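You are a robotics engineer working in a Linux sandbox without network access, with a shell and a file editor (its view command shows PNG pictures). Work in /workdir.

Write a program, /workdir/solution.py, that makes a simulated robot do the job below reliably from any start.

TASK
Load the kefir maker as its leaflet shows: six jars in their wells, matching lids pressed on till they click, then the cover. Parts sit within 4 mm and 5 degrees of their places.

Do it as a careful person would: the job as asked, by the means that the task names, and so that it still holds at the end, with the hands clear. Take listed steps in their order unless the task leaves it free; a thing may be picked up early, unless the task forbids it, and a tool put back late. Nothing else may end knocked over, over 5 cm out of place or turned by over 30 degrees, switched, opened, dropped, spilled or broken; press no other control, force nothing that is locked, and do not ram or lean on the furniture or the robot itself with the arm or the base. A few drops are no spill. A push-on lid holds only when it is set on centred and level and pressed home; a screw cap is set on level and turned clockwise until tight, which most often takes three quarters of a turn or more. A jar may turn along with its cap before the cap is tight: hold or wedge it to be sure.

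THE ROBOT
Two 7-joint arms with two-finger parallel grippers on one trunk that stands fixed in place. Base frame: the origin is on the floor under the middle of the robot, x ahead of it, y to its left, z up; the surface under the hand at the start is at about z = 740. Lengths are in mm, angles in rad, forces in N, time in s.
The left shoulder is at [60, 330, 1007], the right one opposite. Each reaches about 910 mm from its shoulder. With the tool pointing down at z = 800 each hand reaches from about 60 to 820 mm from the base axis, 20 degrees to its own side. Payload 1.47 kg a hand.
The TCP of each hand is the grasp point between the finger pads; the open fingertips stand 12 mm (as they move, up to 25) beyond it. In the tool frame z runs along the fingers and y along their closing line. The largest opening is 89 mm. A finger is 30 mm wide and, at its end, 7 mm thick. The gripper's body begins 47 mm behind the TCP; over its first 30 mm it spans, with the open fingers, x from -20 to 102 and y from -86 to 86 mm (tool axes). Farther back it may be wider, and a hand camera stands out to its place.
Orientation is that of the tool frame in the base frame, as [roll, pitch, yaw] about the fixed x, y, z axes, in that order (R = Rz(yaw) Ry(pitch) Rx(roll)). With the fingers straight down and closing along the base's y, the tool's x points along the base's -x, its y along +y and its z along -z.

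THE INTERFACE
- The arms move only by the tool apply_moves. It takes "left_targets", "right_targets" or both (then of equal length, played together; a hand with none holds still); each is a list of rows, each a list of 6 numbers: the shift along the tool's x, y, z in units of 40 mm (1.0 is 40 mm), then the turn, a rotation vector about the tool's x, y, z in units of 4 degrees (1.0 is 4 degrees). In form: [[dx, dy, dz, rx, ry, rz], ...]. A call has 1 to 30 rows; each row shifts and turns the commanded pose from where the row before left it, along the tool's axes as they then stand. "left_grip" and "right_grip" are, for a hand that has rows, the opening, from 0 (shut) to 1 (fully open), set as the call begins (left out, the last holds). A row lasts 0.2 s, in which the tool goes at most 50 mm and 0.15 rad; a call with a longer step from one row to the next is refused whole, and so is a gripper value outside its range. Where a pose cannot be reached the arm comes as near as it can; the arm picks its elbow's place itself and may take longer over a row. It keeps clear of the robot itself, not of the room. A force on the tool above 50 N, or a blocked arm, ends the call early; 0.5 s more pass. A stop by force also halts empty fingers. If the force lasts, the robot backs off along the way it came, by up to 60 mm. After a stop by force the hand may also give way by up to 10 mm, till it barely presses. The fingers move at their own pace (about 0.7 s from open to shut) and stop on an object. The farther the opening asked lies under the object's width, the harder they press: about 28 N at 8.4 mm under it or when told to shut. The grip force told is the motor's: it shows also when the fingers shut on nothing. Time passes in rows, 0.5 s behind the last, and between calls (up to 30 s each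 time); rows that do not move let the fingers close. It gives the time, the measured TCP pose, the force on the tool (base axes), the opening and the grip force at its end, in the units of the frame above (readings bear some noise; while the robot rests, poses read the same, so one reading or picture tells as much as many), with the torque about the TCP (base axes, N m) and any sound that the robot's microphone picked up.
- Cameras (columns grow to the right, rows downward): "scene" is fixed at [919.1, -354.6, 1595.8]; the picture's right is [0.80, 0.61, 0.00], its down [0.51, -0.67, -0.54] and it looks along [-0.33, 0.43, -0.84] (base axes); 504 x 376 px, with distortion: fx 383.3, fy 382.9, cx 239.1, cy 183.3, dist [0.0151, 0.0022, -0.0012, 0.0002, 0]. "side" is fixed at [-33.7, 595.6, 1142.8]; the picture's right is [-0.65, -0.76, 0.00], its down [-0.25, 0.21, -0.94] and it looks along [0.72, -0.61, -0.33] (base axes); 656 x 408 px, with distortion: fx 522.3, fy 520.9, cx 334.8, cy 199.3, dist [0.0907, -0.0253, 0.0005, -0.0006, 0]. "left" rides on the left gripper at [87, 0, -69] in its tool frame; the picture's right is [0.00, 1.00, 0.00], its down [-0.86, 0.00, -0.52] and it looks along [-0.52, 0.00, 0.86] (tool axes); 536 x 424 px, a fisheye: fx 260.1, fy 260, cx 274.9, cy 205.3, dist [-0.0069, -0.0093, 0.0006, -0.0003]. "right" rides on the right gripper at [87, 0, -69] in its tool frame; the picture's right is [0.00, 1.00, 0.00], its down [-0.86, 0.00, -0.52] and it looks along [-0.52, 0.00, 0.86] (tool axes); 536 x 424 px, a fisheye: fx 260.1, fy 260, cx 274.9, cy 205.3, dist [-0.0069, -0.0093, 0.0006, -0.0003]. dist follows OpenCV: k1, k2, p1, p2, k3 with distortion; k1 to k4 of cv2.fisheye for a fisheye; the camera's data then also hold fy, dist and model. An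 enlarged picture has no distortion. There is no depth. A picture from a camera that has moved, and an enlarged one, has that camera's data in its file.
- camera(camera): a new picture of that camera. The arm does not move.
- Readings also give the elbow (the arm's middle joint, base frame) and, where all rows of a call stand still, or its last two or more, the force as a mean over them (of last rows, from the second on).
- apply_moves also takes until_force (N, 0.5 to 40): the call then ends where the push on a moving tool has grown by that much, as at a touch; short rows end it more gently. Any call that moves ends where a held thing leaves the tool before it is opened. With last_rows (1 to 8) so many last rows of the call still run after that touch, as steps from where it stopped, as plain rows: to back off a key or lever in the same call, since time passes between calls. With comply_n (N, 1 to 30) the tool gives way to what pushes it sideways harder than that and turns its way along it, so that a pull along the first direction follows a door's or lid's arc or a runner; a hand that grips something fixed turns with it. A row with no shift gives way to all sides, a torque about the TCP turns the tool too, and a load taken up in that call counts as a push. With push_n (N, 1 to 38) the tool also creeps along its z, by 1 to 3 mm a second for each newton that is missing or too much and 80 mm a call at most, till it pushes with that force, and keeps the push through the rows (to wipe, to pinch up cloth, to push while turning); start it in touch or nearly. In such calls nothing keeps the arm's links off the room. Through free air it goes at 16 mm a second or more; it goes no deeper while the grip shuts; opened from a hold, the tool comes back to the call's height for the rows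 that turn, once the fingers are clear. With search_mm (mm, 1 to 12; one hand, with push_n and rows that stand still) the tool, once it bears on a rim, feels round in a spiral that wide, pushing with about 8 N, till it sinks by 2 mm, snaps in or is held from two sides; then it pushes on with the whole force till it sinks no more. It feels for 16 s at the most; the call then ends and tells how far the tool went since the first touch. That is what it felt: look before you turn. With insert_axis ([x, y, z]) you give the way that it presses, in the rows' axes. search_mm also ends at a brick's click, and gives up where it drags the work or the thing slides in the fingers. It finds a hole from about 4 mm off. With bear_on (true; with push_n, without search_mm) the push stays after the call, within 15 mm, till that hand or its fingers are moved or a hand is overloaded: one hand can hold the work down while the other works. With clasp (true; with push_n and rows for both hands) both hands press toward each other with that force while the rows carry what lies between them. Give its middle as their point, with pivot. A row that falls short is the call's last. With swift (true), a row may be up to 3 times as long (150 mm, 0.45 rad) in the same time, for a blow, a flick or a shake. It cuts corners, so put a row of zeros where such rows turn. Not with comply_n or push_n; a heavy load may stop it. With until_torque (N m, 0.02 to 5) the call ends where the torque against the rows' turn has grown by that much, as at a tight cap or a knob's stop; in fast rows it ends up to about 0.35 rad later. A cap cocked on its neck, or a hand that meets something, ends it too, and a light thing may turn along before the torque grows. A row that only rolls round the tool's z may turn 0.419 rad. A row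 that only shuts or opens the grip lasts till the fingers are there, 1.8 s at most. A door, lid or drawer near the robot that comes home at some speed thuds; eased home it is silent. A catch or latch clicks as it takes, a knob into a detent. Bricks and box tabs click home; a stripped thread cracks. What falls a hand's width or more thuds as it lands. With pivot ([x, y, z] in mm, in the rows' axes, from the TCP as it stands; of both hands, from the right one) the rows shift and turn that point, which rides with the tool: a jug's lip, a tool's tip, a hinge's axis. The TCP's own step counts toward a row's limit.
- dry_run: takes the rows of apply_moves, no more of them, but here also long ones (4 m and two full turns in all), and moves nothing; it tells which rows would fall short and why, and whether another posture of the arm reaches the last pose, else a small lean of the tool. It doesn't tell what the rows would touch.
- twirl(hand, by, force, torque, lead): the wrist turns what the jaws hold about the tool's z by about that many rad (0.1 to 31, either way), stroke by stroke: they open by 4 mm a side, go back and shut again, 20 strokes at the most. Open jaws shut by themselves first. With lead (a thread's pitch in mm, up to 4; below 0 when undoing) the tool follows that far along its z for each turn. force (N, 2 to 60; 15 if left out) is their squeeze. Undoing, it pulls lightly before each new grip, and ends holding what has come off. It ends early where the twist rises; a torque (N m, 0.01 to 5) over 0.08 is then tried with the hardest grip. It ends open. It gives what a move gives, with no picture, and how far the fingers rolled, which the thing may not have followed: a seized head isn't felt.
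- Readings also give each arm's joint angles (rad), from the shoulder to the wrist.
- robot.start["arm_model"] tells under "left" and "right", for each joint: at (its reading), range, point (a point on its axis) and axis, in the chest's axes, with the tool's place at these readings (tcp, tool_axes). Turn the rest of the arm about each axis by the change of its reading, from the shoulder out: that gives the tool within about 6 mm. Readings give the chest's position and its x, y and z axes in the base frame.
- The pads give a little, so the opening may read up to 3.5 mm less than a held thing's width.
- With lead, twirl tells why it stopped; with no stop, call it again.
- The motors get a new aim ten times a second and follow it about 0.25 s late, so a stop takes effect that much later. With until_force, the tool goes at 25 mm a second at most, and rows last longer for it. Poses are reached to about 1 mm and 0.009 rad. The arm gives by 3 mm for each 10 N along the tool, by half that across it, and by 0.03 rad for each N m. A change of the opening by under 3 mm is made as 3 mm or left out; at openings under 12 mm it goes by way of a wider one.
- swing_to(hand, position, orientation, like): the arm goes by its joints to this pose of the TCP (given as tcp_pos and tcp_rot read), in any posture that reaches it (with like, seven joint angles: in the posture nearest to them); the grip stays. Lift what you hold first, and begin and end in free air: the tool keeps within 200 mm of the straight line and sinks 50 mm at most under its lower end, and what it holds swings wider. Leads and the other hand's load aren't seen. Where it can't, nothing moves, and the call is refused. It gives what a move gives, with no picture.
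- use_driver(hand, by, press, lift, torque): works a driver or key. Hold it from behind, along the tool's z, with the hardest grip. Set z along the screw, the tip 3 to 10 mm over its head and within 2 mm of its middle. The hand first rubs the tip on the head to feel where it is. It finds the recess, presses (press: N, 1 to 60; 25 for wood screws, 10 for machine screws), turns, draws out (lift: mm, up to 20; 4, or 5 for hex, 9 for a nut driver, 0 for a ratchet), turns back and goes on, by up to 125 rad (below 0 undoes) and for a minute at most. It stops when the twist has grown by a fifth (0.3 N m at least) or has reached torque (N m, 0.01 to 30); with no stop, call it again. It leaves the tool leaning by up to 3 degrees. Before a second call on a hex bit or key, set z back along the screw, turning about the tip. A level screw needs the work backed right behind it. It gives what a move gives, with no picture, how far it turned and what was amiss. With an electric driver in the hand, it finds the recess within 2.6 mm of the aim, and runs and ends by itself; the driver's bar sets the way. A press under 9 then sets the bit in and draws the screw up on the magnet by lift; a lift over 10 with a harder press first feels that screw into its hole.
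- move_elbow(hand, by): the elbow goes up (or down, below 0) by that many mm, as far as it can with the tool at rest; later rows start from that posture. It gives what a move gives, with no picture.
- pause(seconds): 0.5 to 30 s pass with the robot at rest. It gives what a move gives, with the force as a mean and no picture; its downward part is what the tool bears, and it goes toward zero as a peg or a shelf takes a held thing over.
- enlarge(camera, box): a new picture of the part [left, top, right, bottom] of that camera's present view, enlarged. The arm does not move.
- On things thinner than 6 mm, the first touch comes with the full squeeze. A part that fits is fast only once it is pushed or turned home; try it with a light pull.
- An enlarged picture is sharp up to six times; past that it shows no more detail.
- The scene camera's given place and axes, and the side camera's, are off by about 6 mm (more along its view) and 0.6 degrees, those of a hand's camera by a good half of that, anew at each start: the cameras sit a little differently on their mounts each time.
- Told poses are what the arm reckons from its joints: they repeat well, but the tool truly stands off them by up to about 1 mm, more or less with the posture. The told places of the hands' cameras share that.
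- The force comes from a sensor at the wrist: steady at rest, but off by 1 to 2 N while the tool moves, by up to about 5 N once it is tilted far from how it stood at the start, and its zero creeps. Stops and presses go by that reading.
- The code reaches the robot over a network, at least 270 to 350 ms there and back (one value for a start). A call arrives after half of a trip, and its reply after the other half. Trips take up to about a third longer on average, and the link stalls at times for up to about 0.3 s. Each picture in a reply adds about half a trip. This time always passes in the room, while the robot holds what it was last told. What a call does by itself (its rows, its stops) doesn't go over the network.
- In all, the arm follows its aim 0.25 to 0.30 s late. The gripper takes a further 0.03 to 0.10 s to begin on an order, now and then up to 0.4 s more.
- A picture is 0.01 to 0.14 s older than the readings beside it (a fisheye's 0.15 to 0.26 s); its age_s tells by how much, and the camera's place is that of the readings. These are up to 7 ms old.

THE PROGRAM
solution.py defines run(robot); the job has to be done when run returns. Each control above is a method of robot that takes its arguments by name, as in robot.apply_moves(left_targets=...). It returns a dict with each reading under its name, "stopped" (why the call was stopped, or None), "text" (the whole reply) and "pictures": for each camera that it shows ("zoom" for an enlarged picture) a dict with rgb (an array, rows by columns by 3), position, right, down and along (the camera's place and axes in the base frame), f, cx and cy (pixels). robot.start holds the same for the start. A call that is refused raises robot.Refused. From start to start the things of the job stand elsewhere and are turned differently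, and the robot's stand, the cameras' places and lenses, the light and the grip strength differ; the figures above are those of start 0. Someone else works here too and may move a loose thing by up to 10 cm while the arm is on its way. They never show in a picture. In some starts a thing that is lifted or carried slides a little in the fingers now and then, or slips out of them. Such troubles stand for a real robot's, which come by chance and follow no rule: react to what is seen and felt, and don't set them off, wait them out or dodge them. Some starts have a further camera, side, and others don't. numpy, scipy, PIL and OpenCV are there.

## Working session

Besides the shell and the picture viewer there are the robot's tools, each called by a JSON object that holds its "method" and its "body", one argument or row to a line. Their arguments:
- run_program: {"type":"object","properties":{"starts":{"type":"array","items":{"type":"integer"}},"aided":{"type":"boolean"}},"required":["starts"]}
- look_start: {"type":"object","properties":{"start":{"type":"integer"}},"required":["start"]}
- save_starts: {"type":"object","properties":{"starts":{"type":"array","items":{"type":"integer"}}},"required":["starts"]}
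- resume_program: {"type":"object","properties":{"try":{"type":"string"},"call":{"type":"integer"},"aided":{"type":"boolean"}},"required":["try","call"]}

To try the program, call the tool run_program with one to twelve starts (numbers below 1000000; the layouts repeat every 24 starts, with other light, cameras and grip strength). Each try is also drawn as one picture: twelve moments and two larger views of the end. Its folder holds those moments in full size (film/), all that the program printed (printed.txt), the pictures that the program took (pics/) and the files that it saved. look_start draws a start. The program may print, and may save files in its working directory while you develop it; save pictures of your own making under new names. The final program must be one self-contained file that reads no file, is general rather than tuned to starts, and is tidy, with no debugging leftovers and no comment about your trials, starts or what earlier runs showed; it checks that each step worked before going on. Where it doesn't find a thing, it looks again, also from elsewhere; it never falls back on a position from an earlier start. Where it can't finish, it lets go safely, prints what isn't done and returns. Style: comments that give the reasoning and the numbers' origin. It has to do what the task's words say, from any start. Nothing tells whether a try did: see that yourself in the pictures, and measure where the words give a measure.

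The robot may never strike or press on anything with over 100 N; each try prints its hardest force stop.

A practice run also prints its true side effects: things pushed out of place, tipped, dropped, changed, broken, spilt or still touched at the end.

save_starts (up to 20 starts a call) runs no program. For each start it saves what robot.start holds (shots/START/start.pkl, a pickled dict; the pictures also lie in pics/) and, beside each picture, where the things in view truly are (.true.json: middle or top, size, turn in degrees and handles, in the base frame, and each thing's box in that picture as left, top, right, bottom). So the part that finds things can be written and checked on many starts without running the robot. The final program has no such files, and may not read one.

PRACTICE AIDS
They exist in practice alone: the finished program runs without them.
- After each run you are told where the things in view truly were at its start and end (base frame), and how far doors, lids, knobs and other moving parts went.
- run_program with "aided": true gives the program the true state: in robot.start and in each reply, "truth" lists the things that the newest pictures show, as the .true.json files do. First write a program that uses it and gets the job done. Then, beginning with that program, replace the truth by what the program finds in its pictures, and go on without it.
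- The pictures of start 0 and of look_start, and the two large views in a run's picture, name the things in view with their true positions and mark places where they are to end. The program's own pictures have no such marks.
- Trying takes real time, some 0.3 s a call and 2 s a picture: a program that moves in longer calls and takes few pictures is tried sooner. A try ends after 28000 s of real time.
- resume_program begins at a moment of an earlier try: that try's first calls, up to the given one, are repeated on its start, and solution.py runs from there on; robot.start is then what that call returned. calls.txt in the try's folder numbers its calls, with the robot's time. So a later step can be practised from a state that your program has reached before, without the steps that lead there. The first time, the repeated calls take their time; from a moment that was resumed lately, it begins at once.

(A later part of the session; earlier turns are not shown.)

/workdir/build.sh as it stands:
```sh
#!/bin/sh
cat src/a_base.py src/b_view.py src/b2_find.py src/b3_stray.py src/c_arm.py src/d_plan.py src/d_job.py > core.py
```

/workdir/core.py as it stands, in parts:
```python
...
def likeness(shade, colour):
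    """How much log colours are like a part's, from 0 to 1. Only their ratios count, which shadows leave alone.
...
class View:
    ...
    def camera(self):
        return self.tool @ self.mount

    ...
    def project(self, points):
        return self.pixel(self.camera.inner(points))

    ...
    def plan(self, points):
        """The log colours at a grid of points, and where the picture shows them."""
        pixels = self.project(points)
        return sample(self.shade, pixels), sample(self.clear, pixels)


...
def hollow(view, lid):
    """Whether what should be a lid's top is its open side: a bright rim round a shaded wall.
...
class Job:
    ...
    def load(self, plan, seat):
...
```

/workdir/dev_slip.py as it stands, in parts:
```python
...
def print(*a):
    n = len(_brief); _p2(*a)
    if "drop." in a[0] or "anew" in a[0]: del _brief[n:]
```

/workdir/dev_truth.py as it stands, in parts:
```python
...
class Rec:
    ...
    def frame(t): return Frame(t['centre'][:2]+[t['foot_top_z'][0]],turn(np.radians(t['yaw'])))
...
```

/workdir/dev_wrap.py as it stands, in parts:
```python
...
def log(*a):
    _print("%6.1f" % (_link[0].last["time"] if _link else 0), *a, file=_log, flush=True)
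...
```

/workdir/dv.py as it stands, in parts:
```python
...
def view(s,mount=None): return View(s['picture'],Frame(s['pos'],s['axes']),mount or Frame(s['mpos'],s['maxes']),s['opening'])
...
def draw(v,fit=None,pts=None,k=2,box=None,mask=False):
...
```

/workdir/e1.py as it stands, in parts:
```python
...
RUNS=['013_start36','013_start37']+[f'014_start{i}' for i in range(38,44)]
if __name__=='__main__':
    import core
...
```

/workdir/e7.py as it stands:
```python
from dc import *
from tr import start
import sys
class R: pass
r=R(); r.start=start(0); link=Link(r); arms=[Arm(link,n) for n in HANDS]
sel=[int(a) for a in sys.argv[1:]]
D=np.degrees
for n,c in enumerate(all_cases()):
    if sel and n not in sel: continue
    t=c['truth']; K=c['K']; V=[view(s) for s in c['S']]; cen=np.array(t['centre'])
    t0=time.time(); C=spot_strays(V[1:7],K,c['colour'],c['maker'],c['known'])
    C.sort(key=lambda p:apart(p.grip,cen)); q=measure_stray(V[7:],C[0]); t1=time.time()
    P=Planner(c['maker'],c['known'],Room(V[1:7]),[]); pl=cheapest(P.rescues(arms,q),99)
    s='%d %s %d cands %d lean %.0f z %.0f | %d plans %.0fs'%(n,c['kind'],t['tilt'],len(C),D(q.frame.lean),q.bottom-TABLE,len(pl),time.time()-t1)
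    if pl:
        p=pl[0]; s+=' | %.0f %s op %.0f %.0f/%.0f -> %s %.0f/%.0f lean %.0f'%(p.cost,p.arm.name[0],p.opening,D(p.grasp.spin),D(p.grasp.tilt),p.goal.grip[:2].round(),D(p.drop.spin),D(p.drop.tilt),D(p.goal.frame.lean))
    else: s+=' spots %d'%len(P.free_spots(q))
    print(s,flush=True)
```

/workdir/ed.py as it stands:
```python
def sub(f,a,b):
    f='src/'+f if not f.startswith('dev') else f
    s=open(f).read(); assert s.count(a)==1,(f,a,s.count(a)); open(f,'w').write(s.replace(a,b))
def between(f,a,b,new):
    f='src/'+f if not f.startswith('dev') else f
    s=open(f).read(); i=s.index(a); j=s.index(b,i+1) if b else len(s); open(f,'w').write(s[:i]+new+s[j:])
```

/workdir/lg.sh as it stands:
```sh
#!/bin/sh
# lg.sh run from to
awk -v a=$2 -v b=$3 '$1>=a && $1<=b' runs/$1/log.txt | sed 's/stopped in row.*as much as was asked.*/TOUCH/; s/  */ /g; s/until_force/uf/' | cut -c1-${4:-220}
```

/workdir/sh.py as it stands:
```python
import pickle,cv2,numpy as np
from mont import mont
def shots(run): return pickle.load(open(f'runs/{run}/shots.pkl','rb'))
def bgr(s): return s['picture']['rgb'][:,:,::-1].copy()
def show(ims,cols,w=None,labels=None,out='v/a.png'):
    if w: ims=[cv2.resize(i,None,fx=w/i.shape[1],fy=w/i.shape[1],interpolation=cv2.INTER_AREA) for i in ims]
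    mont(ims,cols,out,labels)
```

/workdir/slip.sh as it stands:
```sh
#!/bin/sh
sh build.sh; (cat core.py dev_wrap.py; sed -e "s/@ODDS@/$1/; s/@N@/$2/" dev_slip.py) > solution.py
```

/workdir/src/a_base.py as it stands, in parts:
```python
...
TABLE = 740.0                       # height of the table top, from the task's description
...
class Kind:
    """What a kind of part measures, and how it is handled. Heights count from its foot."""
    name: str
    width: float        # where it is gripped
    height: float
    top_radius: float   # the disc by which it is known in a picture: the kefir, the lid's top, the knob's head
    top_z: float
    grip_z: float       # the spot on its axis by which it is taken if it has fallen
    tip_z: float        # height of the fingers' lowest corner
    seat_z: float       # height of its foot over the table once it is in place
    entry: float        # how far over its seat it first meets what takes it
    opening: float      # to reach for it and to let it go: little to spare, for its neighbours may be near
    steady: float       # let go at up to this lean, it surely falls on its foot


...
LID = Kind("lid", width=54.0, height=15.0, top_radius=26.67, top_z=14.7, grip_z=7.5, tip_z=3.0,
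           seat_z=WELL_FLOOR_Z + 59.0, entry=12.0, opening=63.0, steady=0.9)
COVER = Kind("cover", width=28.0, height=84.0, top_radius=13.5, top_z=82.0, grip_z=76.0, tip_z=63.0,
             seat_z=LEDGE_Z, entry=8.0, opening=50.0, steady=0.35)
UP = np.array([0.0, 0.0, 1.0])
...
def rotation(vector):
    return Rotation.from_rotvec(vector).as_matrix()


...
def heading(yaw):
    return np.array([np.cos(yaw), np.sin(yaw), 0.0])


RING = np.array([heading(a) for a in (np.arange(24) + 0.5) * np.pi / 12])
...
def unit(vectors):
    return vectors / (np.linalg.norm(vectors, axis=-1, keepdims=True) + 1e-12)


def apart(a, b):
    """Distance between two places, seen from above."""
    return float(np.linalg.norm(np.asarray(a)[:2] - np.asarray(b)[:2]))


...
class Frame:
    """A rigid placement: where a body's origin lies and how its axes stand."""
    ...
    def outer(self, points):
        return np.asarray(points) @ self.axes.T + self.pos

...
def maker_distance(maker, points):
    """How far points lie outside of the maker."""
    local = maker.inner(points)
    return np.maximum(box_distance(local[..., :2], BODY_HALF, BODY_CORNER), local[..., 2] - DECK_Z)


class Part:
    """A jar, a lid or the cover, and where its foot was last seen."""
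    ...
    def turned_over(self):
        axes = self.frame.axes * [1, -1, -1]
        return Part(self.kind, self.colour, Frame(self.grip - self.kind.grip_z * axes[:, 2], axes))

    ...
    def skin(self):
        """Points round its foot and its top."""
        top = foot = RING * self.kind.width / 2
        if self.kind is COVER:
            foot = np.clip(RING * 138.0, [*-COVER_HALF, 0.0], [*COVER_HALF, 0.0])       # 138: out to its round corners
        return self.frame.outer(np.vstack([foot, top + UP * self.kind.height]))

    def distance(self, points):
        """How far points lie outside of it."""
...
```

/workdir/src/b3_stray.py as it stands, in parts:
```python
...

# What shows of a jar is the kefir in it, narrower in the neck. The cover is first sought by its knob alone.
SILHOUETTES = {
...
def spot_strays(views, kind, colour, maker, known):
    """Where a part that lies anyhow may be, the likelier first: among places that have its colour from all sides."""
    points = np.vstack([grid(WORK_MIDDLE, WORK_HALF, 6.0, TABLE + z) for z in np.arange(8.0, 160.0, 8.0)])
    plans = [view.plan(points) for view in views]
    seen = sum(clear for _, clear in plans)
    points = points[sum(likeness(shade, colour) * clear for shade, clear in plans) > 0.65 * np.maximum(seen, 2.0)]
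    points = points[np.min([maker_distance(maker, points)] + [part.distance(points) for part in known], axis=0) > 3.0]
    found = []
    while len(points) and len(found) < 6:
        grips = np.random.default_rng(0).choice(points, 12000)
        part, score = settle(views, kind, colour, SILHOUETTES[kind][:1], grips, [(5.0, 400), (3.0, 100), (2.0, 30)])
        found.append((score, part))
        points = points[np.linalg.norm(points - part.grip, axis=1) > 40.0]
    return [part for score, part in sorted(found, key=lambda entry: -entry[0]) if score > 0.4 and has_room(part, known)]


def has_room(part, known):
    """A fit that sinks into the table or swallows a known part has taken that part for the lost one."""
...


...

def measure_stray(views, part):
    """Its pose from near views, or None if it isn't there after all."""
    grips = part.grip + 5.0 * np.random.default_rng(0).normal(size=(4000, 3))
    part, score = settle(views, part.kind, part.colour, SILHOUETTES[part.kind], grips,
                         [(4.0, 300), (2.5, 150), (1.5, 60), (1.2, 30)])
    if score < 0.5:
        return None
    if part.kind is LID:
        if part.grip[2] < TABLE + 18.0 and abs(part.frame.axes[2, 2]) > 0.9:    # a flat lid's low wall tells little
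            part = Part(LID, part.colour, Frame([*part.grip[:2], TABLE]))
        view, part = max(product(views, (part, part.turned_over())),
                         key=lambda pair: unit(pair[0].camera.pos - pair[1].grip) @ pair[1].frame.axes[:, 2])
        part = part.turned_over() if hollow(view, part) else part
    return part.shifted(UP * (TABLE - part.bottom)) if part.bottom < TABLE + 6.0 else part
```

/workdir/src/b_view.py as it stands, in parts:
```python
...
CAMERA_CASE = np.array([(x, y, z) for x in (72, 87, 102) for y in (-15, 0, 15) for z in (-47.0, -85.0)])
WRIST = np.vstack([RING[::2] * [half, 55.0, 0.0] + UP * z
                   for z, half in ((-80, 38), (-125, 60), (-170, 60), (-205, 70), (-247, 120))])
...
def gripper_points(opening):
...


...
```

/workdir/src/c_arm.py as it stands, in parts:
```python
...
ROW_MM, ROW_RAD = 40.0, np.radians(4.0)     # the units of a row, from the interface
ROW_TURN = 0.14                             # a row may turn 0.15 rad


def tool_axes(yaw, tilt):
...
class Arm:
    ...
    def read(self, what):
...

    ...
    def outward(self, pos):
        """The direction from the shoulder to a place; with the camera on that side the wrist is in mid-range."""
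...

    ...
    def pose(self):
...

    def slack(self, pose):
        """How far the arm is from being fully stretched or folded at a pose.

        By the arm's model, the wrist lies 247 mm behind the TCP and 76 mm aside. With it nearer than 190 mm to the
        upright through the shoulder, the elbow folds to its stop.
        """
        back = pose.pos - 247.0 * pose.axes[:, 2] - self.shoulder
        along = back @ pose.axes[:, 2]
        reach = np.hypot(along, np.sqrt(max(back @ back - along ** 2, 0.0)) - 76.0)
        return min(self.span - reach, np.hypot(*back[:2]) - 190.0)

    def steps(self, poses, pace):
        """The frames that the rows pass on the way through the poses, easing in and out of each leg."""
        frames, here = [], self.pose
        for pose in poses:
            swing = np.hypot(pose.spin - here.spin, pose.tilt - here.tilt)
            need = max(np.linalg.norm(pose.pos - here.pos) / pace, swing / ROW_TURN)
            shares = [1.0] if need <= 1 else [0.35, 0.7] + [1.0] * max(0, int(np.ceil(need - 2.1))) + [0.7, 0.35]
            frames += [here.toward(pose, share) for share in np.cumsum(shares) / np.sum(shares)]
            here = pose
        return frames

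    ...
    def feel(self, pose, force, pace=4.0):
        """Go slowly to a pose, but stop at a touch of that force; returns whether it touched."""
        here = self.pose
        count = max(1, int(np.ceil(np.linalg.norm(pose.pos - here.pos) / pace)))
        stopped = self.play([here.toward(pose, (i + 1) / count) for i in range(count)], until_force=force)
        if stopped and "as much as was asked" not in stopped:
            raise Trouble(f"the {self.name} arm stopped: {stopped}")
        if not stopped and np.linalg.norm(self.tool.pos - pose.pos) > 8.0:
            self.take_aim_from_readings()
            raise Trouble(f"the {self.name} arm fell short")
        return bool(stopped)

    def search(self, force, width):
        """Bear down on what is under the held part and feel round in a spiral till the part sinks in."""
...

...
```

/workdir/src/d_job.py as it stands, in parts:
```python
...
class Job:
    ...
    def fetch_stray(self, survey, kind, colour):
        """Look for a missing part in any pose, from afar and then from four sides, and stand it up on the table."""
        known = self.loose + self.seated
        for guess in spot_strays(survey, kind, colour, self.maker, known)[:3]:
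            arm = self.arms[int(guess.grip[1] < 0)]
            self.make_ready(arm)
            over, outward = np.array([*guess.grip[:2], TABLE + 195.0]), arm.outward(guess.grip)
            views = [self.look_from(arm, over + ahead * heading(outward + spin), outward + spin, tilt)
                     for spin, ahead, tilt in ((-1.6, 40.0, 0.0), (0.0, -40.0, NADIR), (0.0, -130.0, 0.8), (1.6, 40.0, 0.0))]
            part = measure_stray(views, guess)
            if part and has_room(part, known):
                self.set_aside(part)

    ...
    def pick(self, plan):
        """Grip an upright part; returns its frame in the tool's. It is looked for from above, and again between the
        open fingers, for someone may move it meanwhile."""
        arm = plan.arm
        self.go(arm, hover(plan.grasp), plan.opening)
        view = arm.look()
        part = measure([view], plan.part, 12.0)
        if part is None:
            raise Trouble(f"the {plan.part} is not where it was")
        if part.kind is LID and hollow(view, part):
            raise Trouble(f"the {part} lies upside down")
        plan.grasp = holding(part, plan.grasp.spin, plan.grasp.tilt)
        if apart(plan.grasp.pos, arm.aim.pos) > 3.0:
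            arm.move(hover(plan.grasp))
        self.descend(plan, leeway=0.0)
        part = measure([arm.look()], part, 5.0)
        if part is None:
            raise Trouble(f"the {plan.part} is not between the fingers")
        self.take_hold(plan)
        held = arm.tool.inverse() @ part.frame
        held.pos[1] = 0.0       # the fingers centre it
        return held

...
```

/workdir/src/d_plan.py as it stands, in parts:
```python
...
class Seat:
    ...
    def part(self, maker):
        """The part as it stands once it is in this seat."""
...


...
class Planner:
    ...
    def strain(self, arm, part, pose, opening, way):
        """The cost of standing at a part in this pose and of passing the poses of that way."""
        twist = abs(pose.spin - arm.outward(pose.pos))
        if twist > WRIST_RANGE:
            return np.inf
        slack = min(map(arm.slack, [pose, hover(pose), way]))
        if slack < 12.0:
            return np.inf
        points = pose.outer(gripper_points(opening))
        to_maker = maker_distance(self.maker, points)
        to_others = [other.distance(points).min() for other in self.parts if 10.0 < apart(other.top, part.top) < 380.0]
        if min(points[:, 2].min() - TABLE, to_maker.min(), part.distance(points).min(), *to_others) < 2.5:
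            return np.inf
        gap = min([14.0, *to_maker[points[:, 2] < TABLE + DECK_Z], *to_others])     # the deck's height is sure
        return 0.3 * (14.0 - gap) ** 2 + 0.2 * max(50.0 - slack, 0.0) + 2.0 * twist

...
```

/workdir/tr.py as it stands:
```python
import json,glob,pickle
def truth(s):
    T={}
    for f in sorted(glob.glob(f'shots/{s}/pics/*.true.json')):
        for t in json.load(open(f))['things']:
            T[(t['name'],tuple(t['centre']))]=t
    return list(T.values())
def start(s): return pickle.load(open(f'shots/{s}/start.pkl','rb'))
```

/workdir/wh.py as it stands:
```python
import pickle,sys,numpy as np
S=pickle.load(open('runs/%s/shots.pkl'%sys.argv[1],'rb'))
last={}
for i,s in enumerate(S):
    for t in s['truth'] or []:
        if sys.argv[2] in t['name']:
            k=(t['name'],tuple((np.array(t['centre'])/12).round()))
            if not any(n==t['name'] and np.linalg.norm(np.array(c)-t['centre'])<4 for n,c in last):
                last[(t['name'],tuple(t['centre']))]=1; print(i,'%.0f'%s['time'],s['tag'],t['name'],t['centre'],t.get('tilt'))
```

```bash
cd /workdir && cat > /tmp/fk.py <<'EOF'
from dv import *
from tr import start
s=start(0); m=s['arm_model']['left']; C=np.array(s['chest position'])
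def fk(q):
    P=np.array(m['point'],float); A=np.array(m['axis'],float); t=np.array(m['tcp'],float); P=np.vstack([P,t])
    for i in range(7):
        R=rotation(A[i]*(q[i]-m['at'][i])); P[i+1:]=(P[i+1:]-P[i])@R.T+P[i]; A[i+1:]=A[i+1:]@R.T
    return P+C,A
P,A=fk(np.radians([11.7,83.4,47.6,49.9,17.7,7.3,-77.2])); print(P.round(0)); print(A)
EOF
python3 /tmp/fk.py; python3 - <<'EOF'
import pickle
S=pickle.load(open('/workdir/runs/024_start25/shots.pkl','rb'))
T={}
for s in S:
    if 940<s['time']<1100:
        for t in s['truth']: T[(t['name'],tuple(t['centre']))]=t['foot_top_z']
for k,v in T.items(): print(k,v)
EOF
```

```text
[[  60.  330. 1007.]
 [  60.  330. 1007.]
 [ 345.  271. 1040.]
 [ 341.  232. 1005.]
 [ 598.   19.  895.]
 [ 598.   19.  895.]
 [ 710.  -23.  866.]
 [ 779. -136.  796.]]
[[ 0.    0.   -1.  ]
 [ 0.2   0.98  0.  ]
 [-0.97  0.2  -0.11]
 [ 0.22  0.64 -0.73]
 [-0.57  0.69  0.44]
 [-0.03  0.51 -0.86]
 [-0.46  0.75  0.47]]
('kefir maker', (453.0, 59.0, 767.0)) [740.0, 795.0]
('kefir maker cover', (785.0, 202.0, 782.0)) [740.0, 824.0]
('cherry kefir jar', (501.0, 125.0, 793.0)) [758.0, 829.0]
('cherry kefir jar', (535.0, 60.0, 793.0)) [758.0, 829.0]
('plain kefir jar', (438.0, 91.0, 793.0)) [758.0, 829.0]
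('plain kefir jar', (469.0, 26.0, 793.0)) [758.0, 829.0]
('apricot kefir jar', (537.0, -97.0, 766.0)) [734.0, 798.0]
('apricot kefir jar', (471.0, -188.0, 766.0)) [730.0, 802.0]
('kefir jar lid', (774.0, -146.0, 747.0)) [740.0, 755.0]
('kefir jar lid', (501.0, 125.0, 825.0)) [817.0, 832.0]
('kefir jar lid', (741.0, 19.0, 747.0)) [740.0, 755.0]
('kefir jar lid', (627.0, 350.0, 747.0)) [740.0, 755.0]
('kefir jar lid', (379.0, -327.0, 747.0)) [740.0, 755.0]
('kefir jar lid', (655.0, 51.0, 747.0)) [740.0, 755.0]
('kefir maker leaflet', (968.0, 32.0, 883.0)) [740.0, 1027.0]
('fence panel', (715.0, -425.0, 793.0)) [744.0, 842.0]
('corner post', (510.0, -362.0, 797.0)) [746.0, 849.0]
('corner post', (510.0, -404.0, 797.0)) [746.0, 849.0]
('corner post', (510.0, -446.0, 797.0)) [746.0, 849.0]
('corner post', (510.0, -488.0, 797.0)) [746.0, 849.0]
('fence panel', (665.0, -425.0, 793.0)) [744.0, 842.0]
('fence panel', (615.0, -425.0, 793.0)) [744.0, 842.0]
```

```bash
cd /workdir && for r in 024_start29 024_start27 024_start31 024_start30 024_start32 024_start25; do echo == $r; grep -a -A7 "truth kefir jar lid.* 90 err" runs/$r/log.txt | grep -a "truth\|choose\|Looking\|TOUCH" | sed 's/stopped in row.*as much as was asked.*/TOUCH/; s/  */ /g; s/until_force/uf/' | cut -c1-220; done; grep -a -B8 "fell short by 109" runs/024_start29/log.txt | sed 's/  */ /g' | cut -c1-250
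```

```text
== 024_start29
1418.2 truth kefir jar lid [407.0, 28.0, 767.0] 90 err [0.3 0.7 0.2]
1428.3 choose => plan 55 left pink lid[405.5 35.9 767.6] lean 93.0 P[408.6 23.8 781.9]/-75/-40 -> pink lid[399.4 152.9 750.5] lean 23.1 P[396.9 161.6 767.2]/-75/30
1452.3 ** Looking again, for the pink lid had to be set down anew.
2161.0 truth kefir jar lid [483.0, 69.0, 767.0] 90 err [0.3 0.5 0.2]
2171.9 choose => plan 66 left pink lid[485.1 62.2 766.9] lean 87.2 P[479.8 82.7 776.9]/-75/70 -> pink lid[380.9 149.8 743.4] lean 7.3 P[387.1 149.1 766. ]/-7/-10
2197.0 ** Looking again, for the pink lid had to be set down anew.
2800.0 truth kefir jar lid [375.0, -329.0, 767.0] 90 err [-0.1 -0.8 0.3]
2809.9 choose => plan 55 right pink lid[ 377.2 -336.9 767.7] lean 93.0 P[ 371.4 -316.6 777. ]/-75/70 -> pink lid[ 651.6 -340.5 746.2] lean 13.3 P[ 656.2 -343.6 768.6]/-30/-10
2835.9 ** Looking again, for the pink lid had to be set down anew.
== 024_start27
 723.2 truth kefir jar lid [560.0, -295.0, 767.0] 90 err [-0.3 -0.5 0.1]
 735.2 choose => plan 56 right pink lid[ 552.4 -297.5 766.9] lean 88.2 P[ 562.9 -294.7 781.9]/15/-30 -> pink lid[ 546.6 -201. 752.7] lean 28.3 P[ 539.3 -202.9 769.6]/15/30
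 757.7 ** Looking again, for the pink lid had to be set down anew.
1042.7 truth kefir jar lid [628.0, -313.0, 767.0] 90 err [-1. -0.1 0.3]
1053.6 choose => plan 66 right pink lid[ 619.6 -312.3 767.7] lean 93.1 P[ 629. -313.3 781.3]/-7/-20 -> pink lid[ 526.3 -318.1 754.8] lean 33.2 P[ 520.3 -314.4 769.7]/-30/40
1076.2 ** Looking again, for the pink lid had to be set down anew.
1591.2 truth kefir jar lid [491.0, -258.0, 767.0] 90 err [-0.4 0.1 0.1]
1602.2 choose => plan 50 right white lid[ 484.1 -254.1 767.3] lean 91.1 P[ 495. -260.4 781.8]/-30/-40 -> white lid[ 587.3 -309.7 749.7] lean 21.1 P[ 578.1 -308.4 766.5]/-7/30
1626.0 ** Looking again, for the white lid had to be set down anew.
== 024_start31
 710.2 truth kefir jar lid [431.0, -101.0, 767.0] 90 err [0.4 0.5 0.3]
 721.8 choose => plan 45 right pink lid[437.4 -96. 767. ] lean 87.2 P[ 425.6 -105. 781.1]/38/50 -> pink lid[ 412.1 -249.4 748. ] lean 17.2 P[ 420.1 -247.3 766.8]/15/-20
 745.6 ** Looking again, for the pink lid had to be set down anew.
1166.1 truth kefir jar lid [550.0, -278.0, 767.0] 90 err [ 0.4 -0.3 0.3]
1177.2 choose => plan 33 right pink lid[ 556.9 -282. 767. ] lean 87.1 P[ 538.5 -271.4 777. ]/-30/70 -> pink lid[ 400.9 -310.1 743.3] lean 7.1 P[ 407.1 -310.9 765.9]/-7/-10
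1201.7 ** Looking again, for the pink lid had to be set down anew.
== 024_start30
 675.0 truth kefir jar lid [429.0, -82.0, 767.0] 90 err [0.2 0.2 0.3]
 688.2 choose => plan 48 left pink lid[428.2 -89.2 767.8] lean 93.7 P[430.6 -71.6 779.4]/-98/60 -> pink lid[551.5 209. 746.4] lean 13.7 P[558.8 204.9 765.9]/-30/-20
 714.5 ** Looking again, for the pink lid had to be set down anew.
== 024_start32
 703.3 truth kefir jar lid [481.0, -242.0, 767.0] 90 err [0.4 0.3 0.1]
 714.1 choose => plan 47 right pink lid[ 474.2 -243.8 767.4] lean 91.9 P[ 486.3 -240.4 781.8]/15/-40 -> pink lid[ 587.3 -250.8 750. ] lean 21.9 P[ 578.4 -253.1 766.8]/15/30
 737.3 ** Looking again, for the pink lid had to be set down anew.
== 024_start25
1719.5 truth kefir jar lid [701.0, -197.0, 767.0] 90 err [-0.2 0.1 0.3]
1728.0 choose => plan 61 right pink lid[ 693.4 -195.9 767.6] lean 92.5 P[ 700.8 -196.9 777.5]/-7/0 -> pink lid[ 586. -249.5 754.5] lean 32.5 P[ 581.2 -248.8 765.9]/-7/60
2361.7 shot 273 fetch_stray
2364.4 shot 274 fetch_stray
2369.3 shot 275 fetch_stray
2369.3 measure_stray [pink lid[382.7 148. 756.8] lean 171.2] => pink lid[382.5 152.6 755. ] lean 180.0
2369.3 truth kefir jar lid [381.0, 151.0, 747.0] 180 err [1.5 1.6 0.5]
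2383.6 choose => plan 211 right pink lid[382.5 152.6 755. ] lean 180.0 P[379.8 142.8 767.1]/75/60 -> pink lid[416. 34.6 766.8] lean 90.0 P[425.5 41.9 777. ]/38/-30
2394.2 r {'until_force': 6.0} [379.3 142.2 765.4] F [-1.0, -3.6, -0.2] op 69.9 0.0 
2396.2 r {'right_grip': 0.0} [379. 142.2 765.5] F [-1.0, -3.6, -0.1] op 54.0 28.5 
2401.8 ** Looking again, for the right arm fell short by 109 mm.
```

```bash
cd /workdir && cat > e9.py <<'EOF'
from dv import *
import re,glob
def edge_cases(pat='runs/02[34]*'):
    for d in sorted(glob.glob(pat)):
        L=open(d+'/log.txt',errors='ignore').read().split('\n'); S=None
        for i,l in enumerate(L):
            if re.search(r'truth kefir jar lid.* 90 err \[',l):
                S=S or shots(d[5:])
                n=[int(x.split()[2]) for x in L[i-8:i] if ' shot ' in x][-4:]
                m=re.search(r'=> (\w+) lid\[(.*?)\] lean ([\d.]+)',L[i-1]); foot=np.array(m[2].split(),float)
                c=np.array(eval(re.search(r'(\[.*?\])',l)[1]))
                err=np.array(re.search(r'err \[(.*?)\]',l)[1].split(),float)
                nxt=[x for x in L[i:] if 'Looking again' in x or 'in place' in x or 'DROP' in x][:3]
                yield dict(run=d[5:],t=l.split()[0],S=[S[k] for k in n],colour=m[1],foot=foot,c=c+err,next=[x.split('**')[-1][-34:] for x in nxt])
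def mk(c):
    ax=unit(c['c']-c['foot']); x=unit(np.cross(UP,ax)); return Part(LID,c['colour'],Frame(c['c']-7.5*ax,np.column_stack([x,np.cross(ax,x),ax])))
if __name__=='__main__':
    ims=[];lab=[]
    for n,c in enumerate(edge_cases()):
        p=mk(c); print(n,c['run'],c['t'],c['next'][1:])
        for s in c['S']:
            v=view(s); f=unit(v.camera.pos-p.grip)@p.frame.axes[:,2]
            ims.append(draw(v,k=2,box=(v.project(p.grip),38))); lab.append('%d %.2f %d'%(n,f,hollow(v,p if f>0 else p.turned_over())))
    show(ims,8,labels=lab)
EOF
python3 e9.py
```

```text
0 023_start25 2322.6 ['for the pink lid lies upside down.', 'ellow lid, yellow lid, green cover']
1 023_start27 1333.0 ['or the white lid lies upside down.', 'or the white lid lies upside down.']
2 024_start25 1719.5 [' The pink lid is in place.', 'white lid 5 20 [740.3  18.3 865.5]']
3 024_start27 723.2 ['for the pink lid lies upside down.', 'for the pink lid lies upside down.']
4 024_start27 1042.7 ['nk lid 9 14 [ 508.9 -255.2  872.1]', ' Looking again, for drop.']
5 024_start27 1591.2 ['e lid 13 17 [ 468.8 -196.8  870.8]', ' Looking again, for drop.']
6 024_start29 1418.2 ['nk lid is not between the fingers.', 'for the pink lid lies upside down.']
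7 024_start29 2161.0 ['for the pink lid lies upside down.', 'for the pink lid lies upside down.']
8 024_start29 2800.0 ['for the pink lid lies upside down.', 'for the pink lid lies upside down.']
9 024_start30 675.0 [' pink lid 4 15 [550.8 207.5 847.2]', ' Looking again, for drop.']
10 024_start31 710.2 ['nk lid is not between the fingers.', 'k lid 21 21 [ 699.2 -165.6  874.3]']
11 024_start31 1166.1 ['k lid 13 20 [ 549.5 -243.4  875. ]', ' Looking again, for drop.']
12 024_start32 703.3 [' The pink lid is in place.', 'white lid 4 16 [460.  164.  844.1]']
```

View /workdir/v/a.png

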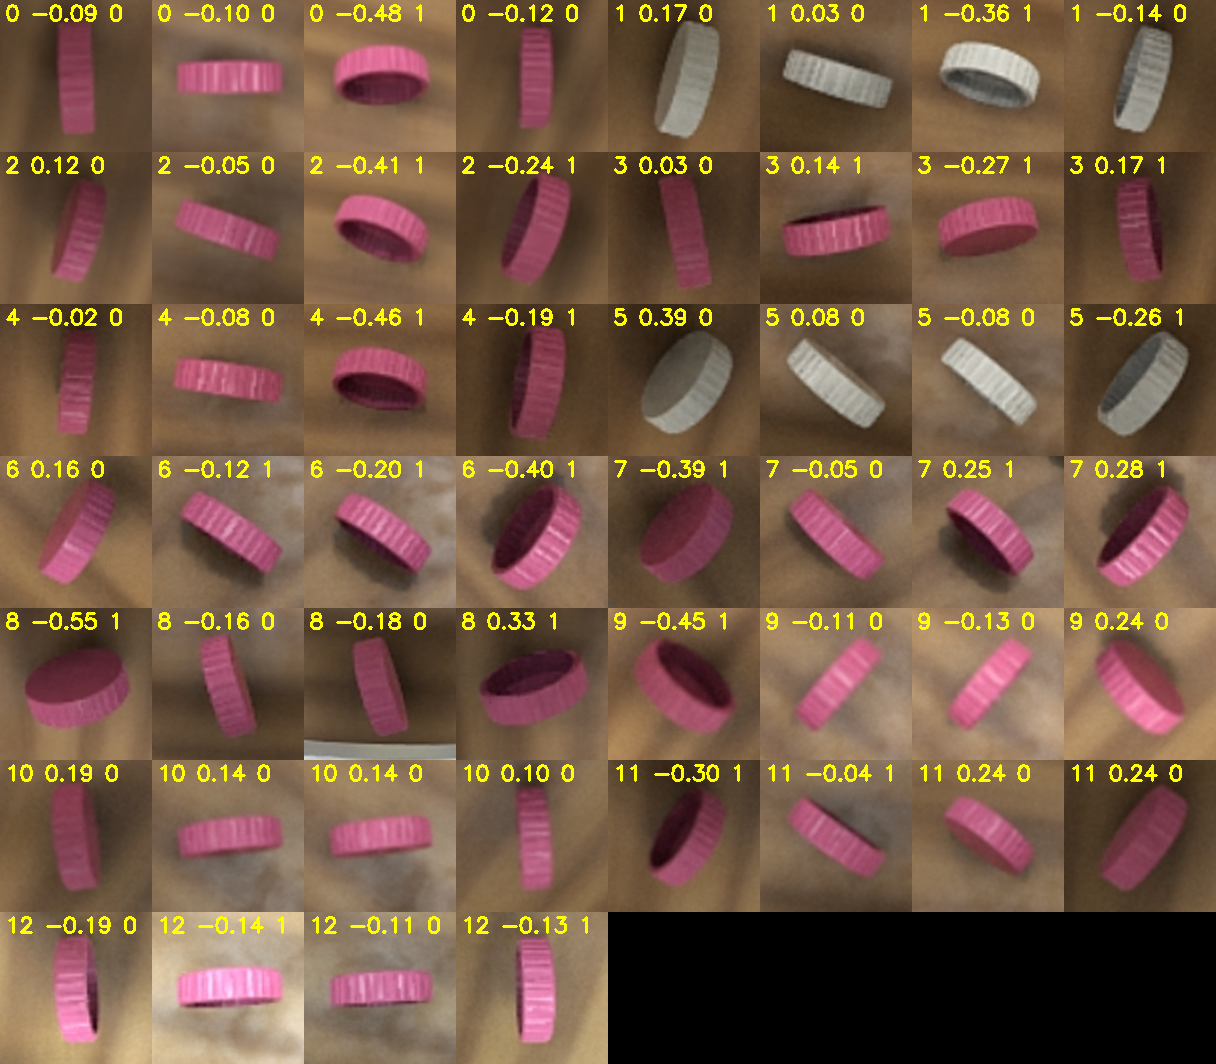

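```bash
cd /workdir && cat > e10.py <<'EOF'
from e9 import *
def rise(view, lid):
    shade, clear = view.plan(lid.frame.outer(np.multiply.outer(np.arange(19.0, 28.1, 0.75), RING) + UP * LID.top_z))
    light = shade.mean(axis=-1)
    rises = np.max((light - np.minimum.accumulate(light)) * likeness(shade, lid.colour), axis=0)
    return np.median(rises[clear.min(axis=0) > 0.99])
def dark(view,lid):
    shade, clear = view.plan(lid.frame.outer(np.multiply.outer([5.,10,15], RING) + UP * LID.top_z))
    face=np.median(shade.mean(-1))
    wall=lid.frame.outer(np.array([RING*27+UP*z for z in (4,7.5,11)]))
    facing=(unit(view.camera.pos-lid.grip)@lid.frame.axes@RING.T)>0.4
    w=np.median(view.plan(wall)[0].mean(-1)[:,facing])
    return w-face
for n,c in enumerate(edge_cases()):
    p=mk(c)
    if n in (3,7,8): p=p.turned_over()
    o=''
    for s in c['S']:
        v=view(s); f=unit(v.camera.pos-p.grip)@p.frame.axes[:,2]; q=p if f>0 else p.turned_over()
        o+=' | %s %.2f r%.2f d%.2f'%('top ' if f>0 else 'OPEN',abs(f),rise(v,q),dark(v,q))
    print(n,o)
EOF
python3 e10.py; sh lg.sh 024_start29 1445 1640 200 | grep -v "shot\|fit_maker\|spot_maker\|measure \[cover"; python3 wh.py 024_start29 lid | awk '$2>1400 && $2<1700'
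```

```text
0  | OPEN 0.09 r0.01 d0.08 | OPEN 0.10 r0.00 d0.04 | OPEN 0.48 r0.54 d0.92 | OPEN 0.12 r0.03 d0.23
1  | top  0.17 r0.04 d0.39 | top  0.03 r0.03 d0.15 | OPEN 0.36 r0.32 d0.88 | OPEN 0.14 r0.07 d0.34
2  | top  0.12 r0.03 d0.26 | OPEN 0.05 r0.01 d-0.05 | OPEN 0.41 r0.52 d0.84 | OPEN 0.24 r0.31 d0.58
3  | OPEN 0.03 r0.01 d0.00 | OPEN 0.14 r0.31 d0.90 | top  0.27 r0.20 d0.61 | OPEN 0.17 r0.29 d0.73
4  | OPEN 0.02 r0.01 d0.01 | OPEN 0.08 r0.04 d0.20 | OPEN 0.46 r0.85 d1.10 | OPEN 0.19 r0.33 d0.58
5  | top  0.39 r0.05 d0.45 | top  0.08 r0.02 d0.47 | OPEN 0.08 r0.05 d0.25 | OPEN 0.26 r0.27 d0.60
6  | top  0.16 r0.02 d0.38 | OPEN 0.12 r0.23 d0.84 | OPEN 0.20 r0.27 d1.14 | OPEN 0.40 r0.78 d1.26
7  | top  0.39 r0.20 d0.37 | top  0.05 r0.03 d0.23 | OPEN 0.25 r0.60 d1.34 | OPEN 0.28 r0.68 d1.21
8  | top  0.55 r0.31 d0.64 | top  0.16 r0.04 d0.34 | top  0.18 r0.02 d0.27 | OPEN 0.33 r0.53 d0.94
9  | OPEN 0.45 r0.57 d1.10 | OPEN 0.11 r0.02 d0.08 | OPEN 0.13 r0.03 d0.14 | top  0.24 r0.12 d0.62
10  | top  0.19 r0.07 d0.23 | top  0.14 r0.07 d0.37 | top  0.14 r0.06 d0.40 | top  0.10 r0.01 d0.17
11  | OPEN 0.30 r0.62 d1.26 | OPEN 0.04 r0.18 d0.56 | top  0.24 r0.12 d0.52 | top  0.24 r0.04 d0.17
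12  | OPEN 0.19 r0.13 d0.70 | OPEN 0.14 r0.19 d0.50 | OPEN 0.11 r0.12 d0.35 | OPEN 0.13 r0.20 d0.61
1448.4 l {'uf': 6.0} [396.1 162.1 767.5] F [0.3, 0.0, 1.0] op 52.9 27.8 TOUCH
1452.3 ** Looking again, for the pink lid had to be set down anew.
1491.3 find_parts [F[ 564.1 -133.9 740.6]/-98.8] => [white lid[580. 104. 740.], white lid[640. 194. 740.], pink lid[400. 148. 740.], cover[786.7 125.4 740. ], yellow lid[652. 62. 740.], yellow lid[542
1500.4 choose => plan 14 right pink lid[400. 148. 740.] P[400. 148. 765.2]/38/0 -> pink lid[539.5 -57.2 817.6] P[539.5 -57.2 842.8]/38/0
1505.6 measure [pink lid[400. 148. 740.], 12.00] => pink lid[400.5 147.1 740. ]
1511.5 r {'uf': 6.0} [401.6 147.9 764.7] F [-0.4, -0.5, 0.4] op 62.9 0.1 
1511.5 measure [pink lid[400.5 147.1 740. ], 5.00] => None
1511.5 ** Looking again, for the pink lid is not between the fingers.
1551.4 find_parts [F[ 564.3 -134.1 740.3]/-98.7] => [white lid[580. 104. 740.], white lid[640. 194. 740.], pink lid[426. 222. 740.], cover[787.2 125.8 740. ], yellow lid[652. 62. 740.], yellow lid[542
1560.2 choose => plan 21 left pink lid[542. 36. 740.] P[542. 36. 765.2]/90/0 -> pink lid[539.7 -57.4 817.3] P[539.7 -57.4 842.5]/38/0
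1565.4 measure [pink lid[542. 36. 740.], 12.00] => pink lid[543.2 36. 740. ]
1565.4 ** Looking again, for the pink lid lies upside down.
1602.5 find_parts [F[ 563.9 -134. 739.9]/-98.7] => [white lid[580. 104. 740.], white lid[638. 192. 740.], pink lid[426. 220. 740.], cover[786.6 125.5 740. ], yellow lid[652. 60. 740.], yellow lid[542.
1611.6 choose => plan 21 right pink lid[426. 220. 740.] P[426. 220. 765.2]/75/0 -> pink lid[539.3 -57.4 816.9] P[539.3 -57.4 842.1]/38/0
1617.0 measure [pink lid[426. 220. 740.], 12.00] => pink lid[426.5 221.6 740. ]
1622.9 r {'uf': 6.0} [425.5 221.6 763.5] F [-0.3, -0.8, -0.1] op 62.9 0.2 
1622.9 measure [pink lid[426.5 221.6 740. ], 5.00] => pink lid[426.2 221.8 740. ]
1625.3 r {'right_grip': 0.0} [425.6 221.5 763.6] F [-0.4, -0.9, 0.1] op 54.0 27.3 
1628.2 DROP pink lid 10 19 [438.8 132.4 869.9]
1629.6 r {'right_grip': 1.0} [453.1 44. 870.8] F [-0.9, -0.7, 0.4] op 88.8 0.0 thud 
1632.3 r {'right_grip': 0.0} [453.6 43.9 870.7] F [-0.4, -0.6, 0.0] op 0.0 23.0 
1632.3 ** Looking again, for drop.
171 1464 take_stock kefir jar lid [400.0, 147.0, 747.0] 0
178 1512 pick kefir jar lid [426.0, 222.0, 747.0] 0
```

```bash
cd /workdir && cat > /tmp/p1.py <<'EOF'
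from ed import *
between('b3_stray.py','    return [part for score, part in sorted(found','def measure_stray','''    found.sort(key=lambda entry: -entry[0])
    return [part for score, part in found if score > 0.4 and can_lie_there(part, maker, known)]


def can_lie_there(part, maker, known):
    """A fit that floats, sinks in or swallows a known part has taken something else for the lost one."""
    points = np.vstack([part.skin(), part.grip])
    gaps = [part.bottom - TABLE, max(maker_distance(maker, points).min(), 0.0)]
    gaps += [other.distance(points).min() for other in known]
    return abs(min(gaps)) < 12.0 and (part.kind is COVER or all(part.distance(other.grip) > 0 for other in known))


def hollowness(view, lid):
    """How much what should be a lid's top looks like its open side: a bright rim round a shaded wall."""
    shade, clear = view.plan(lid.frame.outer(np.multiply.outer(np.arange(19.0, 28.1, 0.75), RING) + UP * LID.top_z))
    light = shade.mean(axis=-1)
    rises = np.max((light - np.minimum.accumulate(light)) * likeness(shade, lid.colour), axis=0)
    rises = rises[clear.min(axis=0) > 0.99]
    return np.median(rises) if len(rises) > 6 else 0.0


def right_way_up(views, lid):
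    """A lid's outline is the same either way up: its top is the side that looks less hollow."""
    def doubt(side):
        facing = [view for view in views if unit(view.camera.pos - side.grip) @ side.frame.axes[:, 2] > 0.1]
        return max((hollowness(view, side) for view in facing), default=HOLLOW)

    return min(lid, lid.turned_over(), key=doubt)


''')
between('b3_stray.py','        view, part = max(product(views','    return part.shifted','''        part = right_way_up(views, part)
''')
sub('b3_stray.py','''# What shows of a jar''','''HOLLOW = 0.17   # seen face on, the log brightness rises toward a lid's rim by 0.3 or more inside, 0.13 or less on top

# What shows of a jar''')
sub('d_job.py','has_room(part, known)','can_lie_there(part, self.maker, known)')
sub('d_job.py','hollow(view, part):','hollowness(view, part) > HOLLOW:')
between('c_arm.py','    def slack(self, pose):','    def steps(self','''    def slack(self, pose):
        """How far the arm is from being fully stretched or folded at a pose.

        The forearm ends 76 mm aside of the tool's axis. With the wrist nearer than 190 mm to the upright through the
        shoulder, the elbow folds to its stop.
        """
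        back = pose.outer(WRIST_MIDDLE) - self.shoulder
        along = back @ pose.axes[:, 2]
        reach = np.hypot(along, np.sqrt(max(back @ back - along ** 2, 0.0)) - 76.0)
        return min(self.span - reach, np.hypot(*back[:2]) - 190.0)

    def forearm(self, pose):
        """Points under the forearm, which hangs up to 105 mm below the line from the wrist to a half raised elbow."""
        wrist = pose.outer(WRIST_MIDDLE)
        half = (self.shoulder - wrist) / 2
        elbow = half + UP * 0.5 * np.sqrt(max(self.span ** 2 / 4 - half @ half, 0.0))
        across = heading(self.outward(wrist) + np.pi / 2)
        return FOREARM @ [elbow, across] + wrist - UP * 105.0

''')
sub('c_arm.py','''# a row may turn 0.15 rad
''','''# a row may turn 0.15 rad
FOREARM = np.array(list(product(np.linspace(0.15, 0.6, 4), (-45.0, 0.0, 45.0))))    # share of its length, mm aside
''')
between('b_view.py','WRIST = np','\n\n@lru','''WRIST_MIDDLE = np.array([0.0, 0.0, -247.0])
WRIST = np.vstack([RING[::2] * [half, 55.0, 0.0] + UP * z
                   for z, half in ((-80, 38), (-125, 60), (-170, 60), (-205, 70), (WRIST_MIDDLE[2], 120))])
''')
sub('d_plan.py','''        points = pose.outer(gripper_points(opening))
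        to_maker''','''        points = np.vstack([pose.outer(gripper_points(opening)), arm.forearm(pose)])
        to_maker''')
sub('d_plan.py','''        to_others = [other.distance(points).min() for other in self.parts if 10.0 < apart(other.top, part.top) < 380.0]
''','''        near = 200.0 + 400.0 * abs(pose.tilt)
        to_others = [other.distance(points).min() for other in self.parts if 10.0 < apart(other.top, part.top) < near]
''')
EOF
python3 /tmp/p1.py && sh slip.sh "jar=0.3, lid=0.6, cover=0.8" 4 && cat > e11.py <<'EOF'
from e9 import *
for n,c in enumerate(edge_cases()):
    p=mk(c)
    if n in (3,7,8): p=p.turned_over()
    print(n, right_way_up([view(s) for s in c['S']],p) is p, end='; ')
print()
for d in sorted(glob.glob('runs/02[34]*')):
    L=open(d+'/log.txt',errors='ignore').read().split('\n'); S=None
    for i,l in enumerate(L):
        m=re.search(r'truth kefir jar lid (\[.*747.0\]) (0|180) err \[',l)
        if m:
            S=S or shots(d[5:]); V=[view(S[int(x.split()[2])]) for x in L[i-8:i] if ' shot ' in x][-4:]
            col=re.search(r'=> (\w+) lid',L[i-1])[1]; c=eval(m[1]); p=Part(LID,col,Frame([c[0],c[1],740]))
            print(col,m[2],np.round([hollowness(v,p) for v in V],2), end=' | ')
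EOF
python3 e11.py; time python3 e7.py 2>&1 | tail -30
```

```text
0 True; 1 True; 2 True; 3 True; 4 True; 5 True; 6 True; 7 True; 8 True; 9 True; 10 True; 11 True; 12 True; 
pink 180 [0.61 0.4  0.42 0.39] | pink 180 [0.66 0.35 0.32 0.54] | pink 180 [0.64 0.2  0.3  0.51] | pink 180 [0.65 0.17 0.35 0.46] | pink 180 [0.69 0.24 0.36 0.4 ] | pink 180 [0.51 0.22 0.22 0.45] | pink 180 [0.55 0.23 0.31 0.55] | pink 180 [0.54 0.23 0.18 0.6 ] | white 180 [0.6  0.31 0.32 0.27] | white 180 [0.45 0.3  0.31 0.63] | white 180 [0.71 0.25 0.29 0.46] | yellow 0 [0.04 0.01 0.03 0.  ] | yellow 0 [0.02 0.03 0.03 0.  ] | pink 180 [0.58 0.39 0.37 0.47] | pink 180 [0.72 0.37 0.36 0.56] | pink 180 [0.57 0.36 0.31 0.58] | pink 180 [0.53 0.17 0.33 0.63] | pink 180 [0.64 0.43 0.33 0.56] | pink 180 [0.67 0.3  0.34 0.49] | yellow 0 [0.05 0.   0.03 0.  ] | yellow 0 [0.05 0.03 0.04 0.  ] | yellow 0 [0.05 0.01 0.04 0.03] | pink 180 [0.62 0.22 0.28 0.69] | pink 180 [0.76 0.24 0.34 0.63] | white 180 [0.56 0.28 0.28 0.31] | yellow 0 [0.05 0.   0.01 0.  ] | yellow 0 [0.04 0.01 0.02 0.  ] | yellow 0 [0.05 0.01 0.03 0.  ] | yellow 0 [0.05 0.   0.   0.  ] | pink 180 [0.55 0.26 0.31 0.35] | pink 180 [0.44 0.37 0.33 0.47] | pink 0 [0.01 0.01 0.   0.  ] | pink 180 [0.87 0.29 0.27 0.29] | pink 180 [0.61 0.31 0.4  0.37] | pink 180 [0.55 0.42 0.52 0.53] | pink 180 [0.63 0.3  0.25 0.39] | pink 180 [0.45 0.28 0.29 0.5 ] | pink 0 [0.01 0.   0.01 0.  ] | pink 180 [0.54 0.29 0.48 0.51] | pink 180 [0.71 0.2  0.3  0.6 ] | pink 180 [0.43 0.24 0.33 0.48] | white 0 [0.01 0.   0.01 0.  ] | 0 jar 90 cands 2 lean 91 z 0 | 24 plans 2s | 81 r op 68 -68/-10 -> [400. -70.] -53/70 lean 11
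1 jar 0 cands 1 lean 2 z 56 | 24 plans 3s | 45 r op 68 38/0 -> [380.   0.] 38/0 lean 2
2 jar 90 cands 2 lean 92 z 0 | 24 plans 2s | 171 r op 89 -15/50 -> [ 590. -240.] -7/0 lean 95
3 jar 0 cands 1 lean 1 z 56 | 24 plans 3s | 13 r op 68 68/0 -> [ 590. -230.] 15/0 lean 1
4 jar 90 cands 2 lean 90 z 0 | 24 plans 3s | 40 r op 68 -53/-30 -> [ 560. -240.] 38/60 lean 1
5 jar 0 cands 2 lean 2 z 55 | 24 plans 3s | 36 l op 68 -53/20 -> [ 380. -140.] -53/20 lean 2
6 jar 90 cands 1 lean 91 z 0 | 24 plans 3s | 142 r op 68 0/10 -> [ 460. -340.] -7/10 lean 91
7 jar 0 cands 2 lean 1 z 56 | 24 plans 3s | 35 l op 68 -45/0 -> [ 380. -150.] -53/0 lean 1
8 jar 0 cands 1 lean 1 z 56 | 24 plans 3s | 13 r op 68 68/0 -> [380. -70.] 38/0 lean 1
9 jar 0 cands 3 lean 1 z 56 | 24 plans 3s | 20 r op 68 -7/0 -> [ 710. -340.] -7/0 lean 1
10 jar 90 cands 1 lean 89 z 0 | 24 plans 2s | 140 l op 89 -90/10 -> [380. -30.] -53/0 lean 90
11 jar 90 cands 3 lean 92 z 0 | 24 plans 2s | 141 r op 89 60/0 -> [700. -40.] 38/10 lean 90
12 jar 0 cands 3 lean 2 z 55 | 24 plans 3s | 55 r op 68 90/0 -> [ 580. -260.] 15/0 lean 2
13 jar 0 cands 2 lean 2 z 20 | 24 plans 3s | 38 r op 68 68/0 -> [ 580. -260.] 38/0 lean 2
14 jar 90 cands 3 lean 90 z 0 | 24 plans 2s | 32 l op 68 -30/-40 -> [ 510. -280.] -53/50 lean 3
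15 lid 180 cands 3 lean 180 z 0 | 24 plans 3s | 181 l op 70 105/-30 -> [ 630. -110.] 15/60 lean 90
16 lid 135 cands 5 lean 137 z 56 | 24 plans 3s | 194 l op 89 -15/-30 -> [ 490. -180.] -30/0 lean 90
17 lid 132 cands 3 lean 133 z 57 | 24 plans 3s | 195 r op 88 75/0 -> [ 560. -140.] 38/0 lean 90
18 lid 180 cands 4 lean 180 z 0 | 24 plans 3s | 171 l op 70 0/-30 -> [ 560. -140.] -7/60 lean 90
19 lid 51 cands 2 lean 49 z 55 | 24 plans 3s | 193 r op 86 30/-10 -> [ 490. -220.] 15/0 lean 88
20 lid 180 cands 5 lean 180 z 0 | 16 plans 3s | 195 l op 70 7/-30 -> [ 630. -220.] -7/60 lean 90
21 lid 180 cands 1 lean 180 z 0 | 24 plans 4s | 173 r op 70 75/60 -> [ 570. -330.] 38/-30 lean 90
22 cover 3 cands 1 lean 3 z 46 | 24 plans 3s | 71 l op 44 -7/0 -> [490. 180.] -7/0 lean 3
23 cover 17 cands 1 lean 16 z 0 | 22 plans 2s | 37 l op 44 0/30 -> [450. 190.] -7/40 lean 6
Traceback (most recent call last):
  File "/workdir/e7.py", line 12, in <module>
    C.sort(key=lambda p:apart(p.grip,cen)); q=measure_stray(V[7:],C[0]); t1=time.time()
                                                                  ~^^^
IndexError: list index out of range
real	3m19.986s
user	3m18.594s
sys	0m4.117s
```

```bash
cd /workdir && cat > /tmp/p1.py <<'EOF'
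from ed import *
sub('d_plan.py','near = 200.0 + 400.0 * abs(pose.tilt)','near = 280.0 + 250.0 * abs(pose.tilt)')
sub('b3_stray.py','''    return abs(min(gaps)) < 12.0 and (part.kind is COVER or all(part.distance(other.grip) > 0 for other in known))''','''    return part.kind is COVER or abs(min(gaps)) < 12.0 and all(part.distance(other.grip) > 0 for other in known)''')
sub('b3_stray.py','''    """A fit that floats, sinks in or swallows a known part has taken something else for the lost one."""''','''    """A fit that floats, sinks in or swallows a known part has taken something else for the lost jar or lid."""''')
EOF
python3 /tmp/p1.py && sh slip.sh "jar=0.3, lid=0.6, cover=0.8" 4 && python3 e7.py 24 25; (python3 f1.py > /tmp/f1.txt 2>&1 &)
```

```text
24 cover 35 cands 6 lean 34 z 0 | 24 plans 2s | 41 r op 44 22/20 -> [630. 230.] 82/50 lean 4
25 cover 21 cands 6 lean 20 z 0 | 24 plans 3s | 26 r op 44 53/0 -> [ 710. -220.] 38/20 lean 0
```

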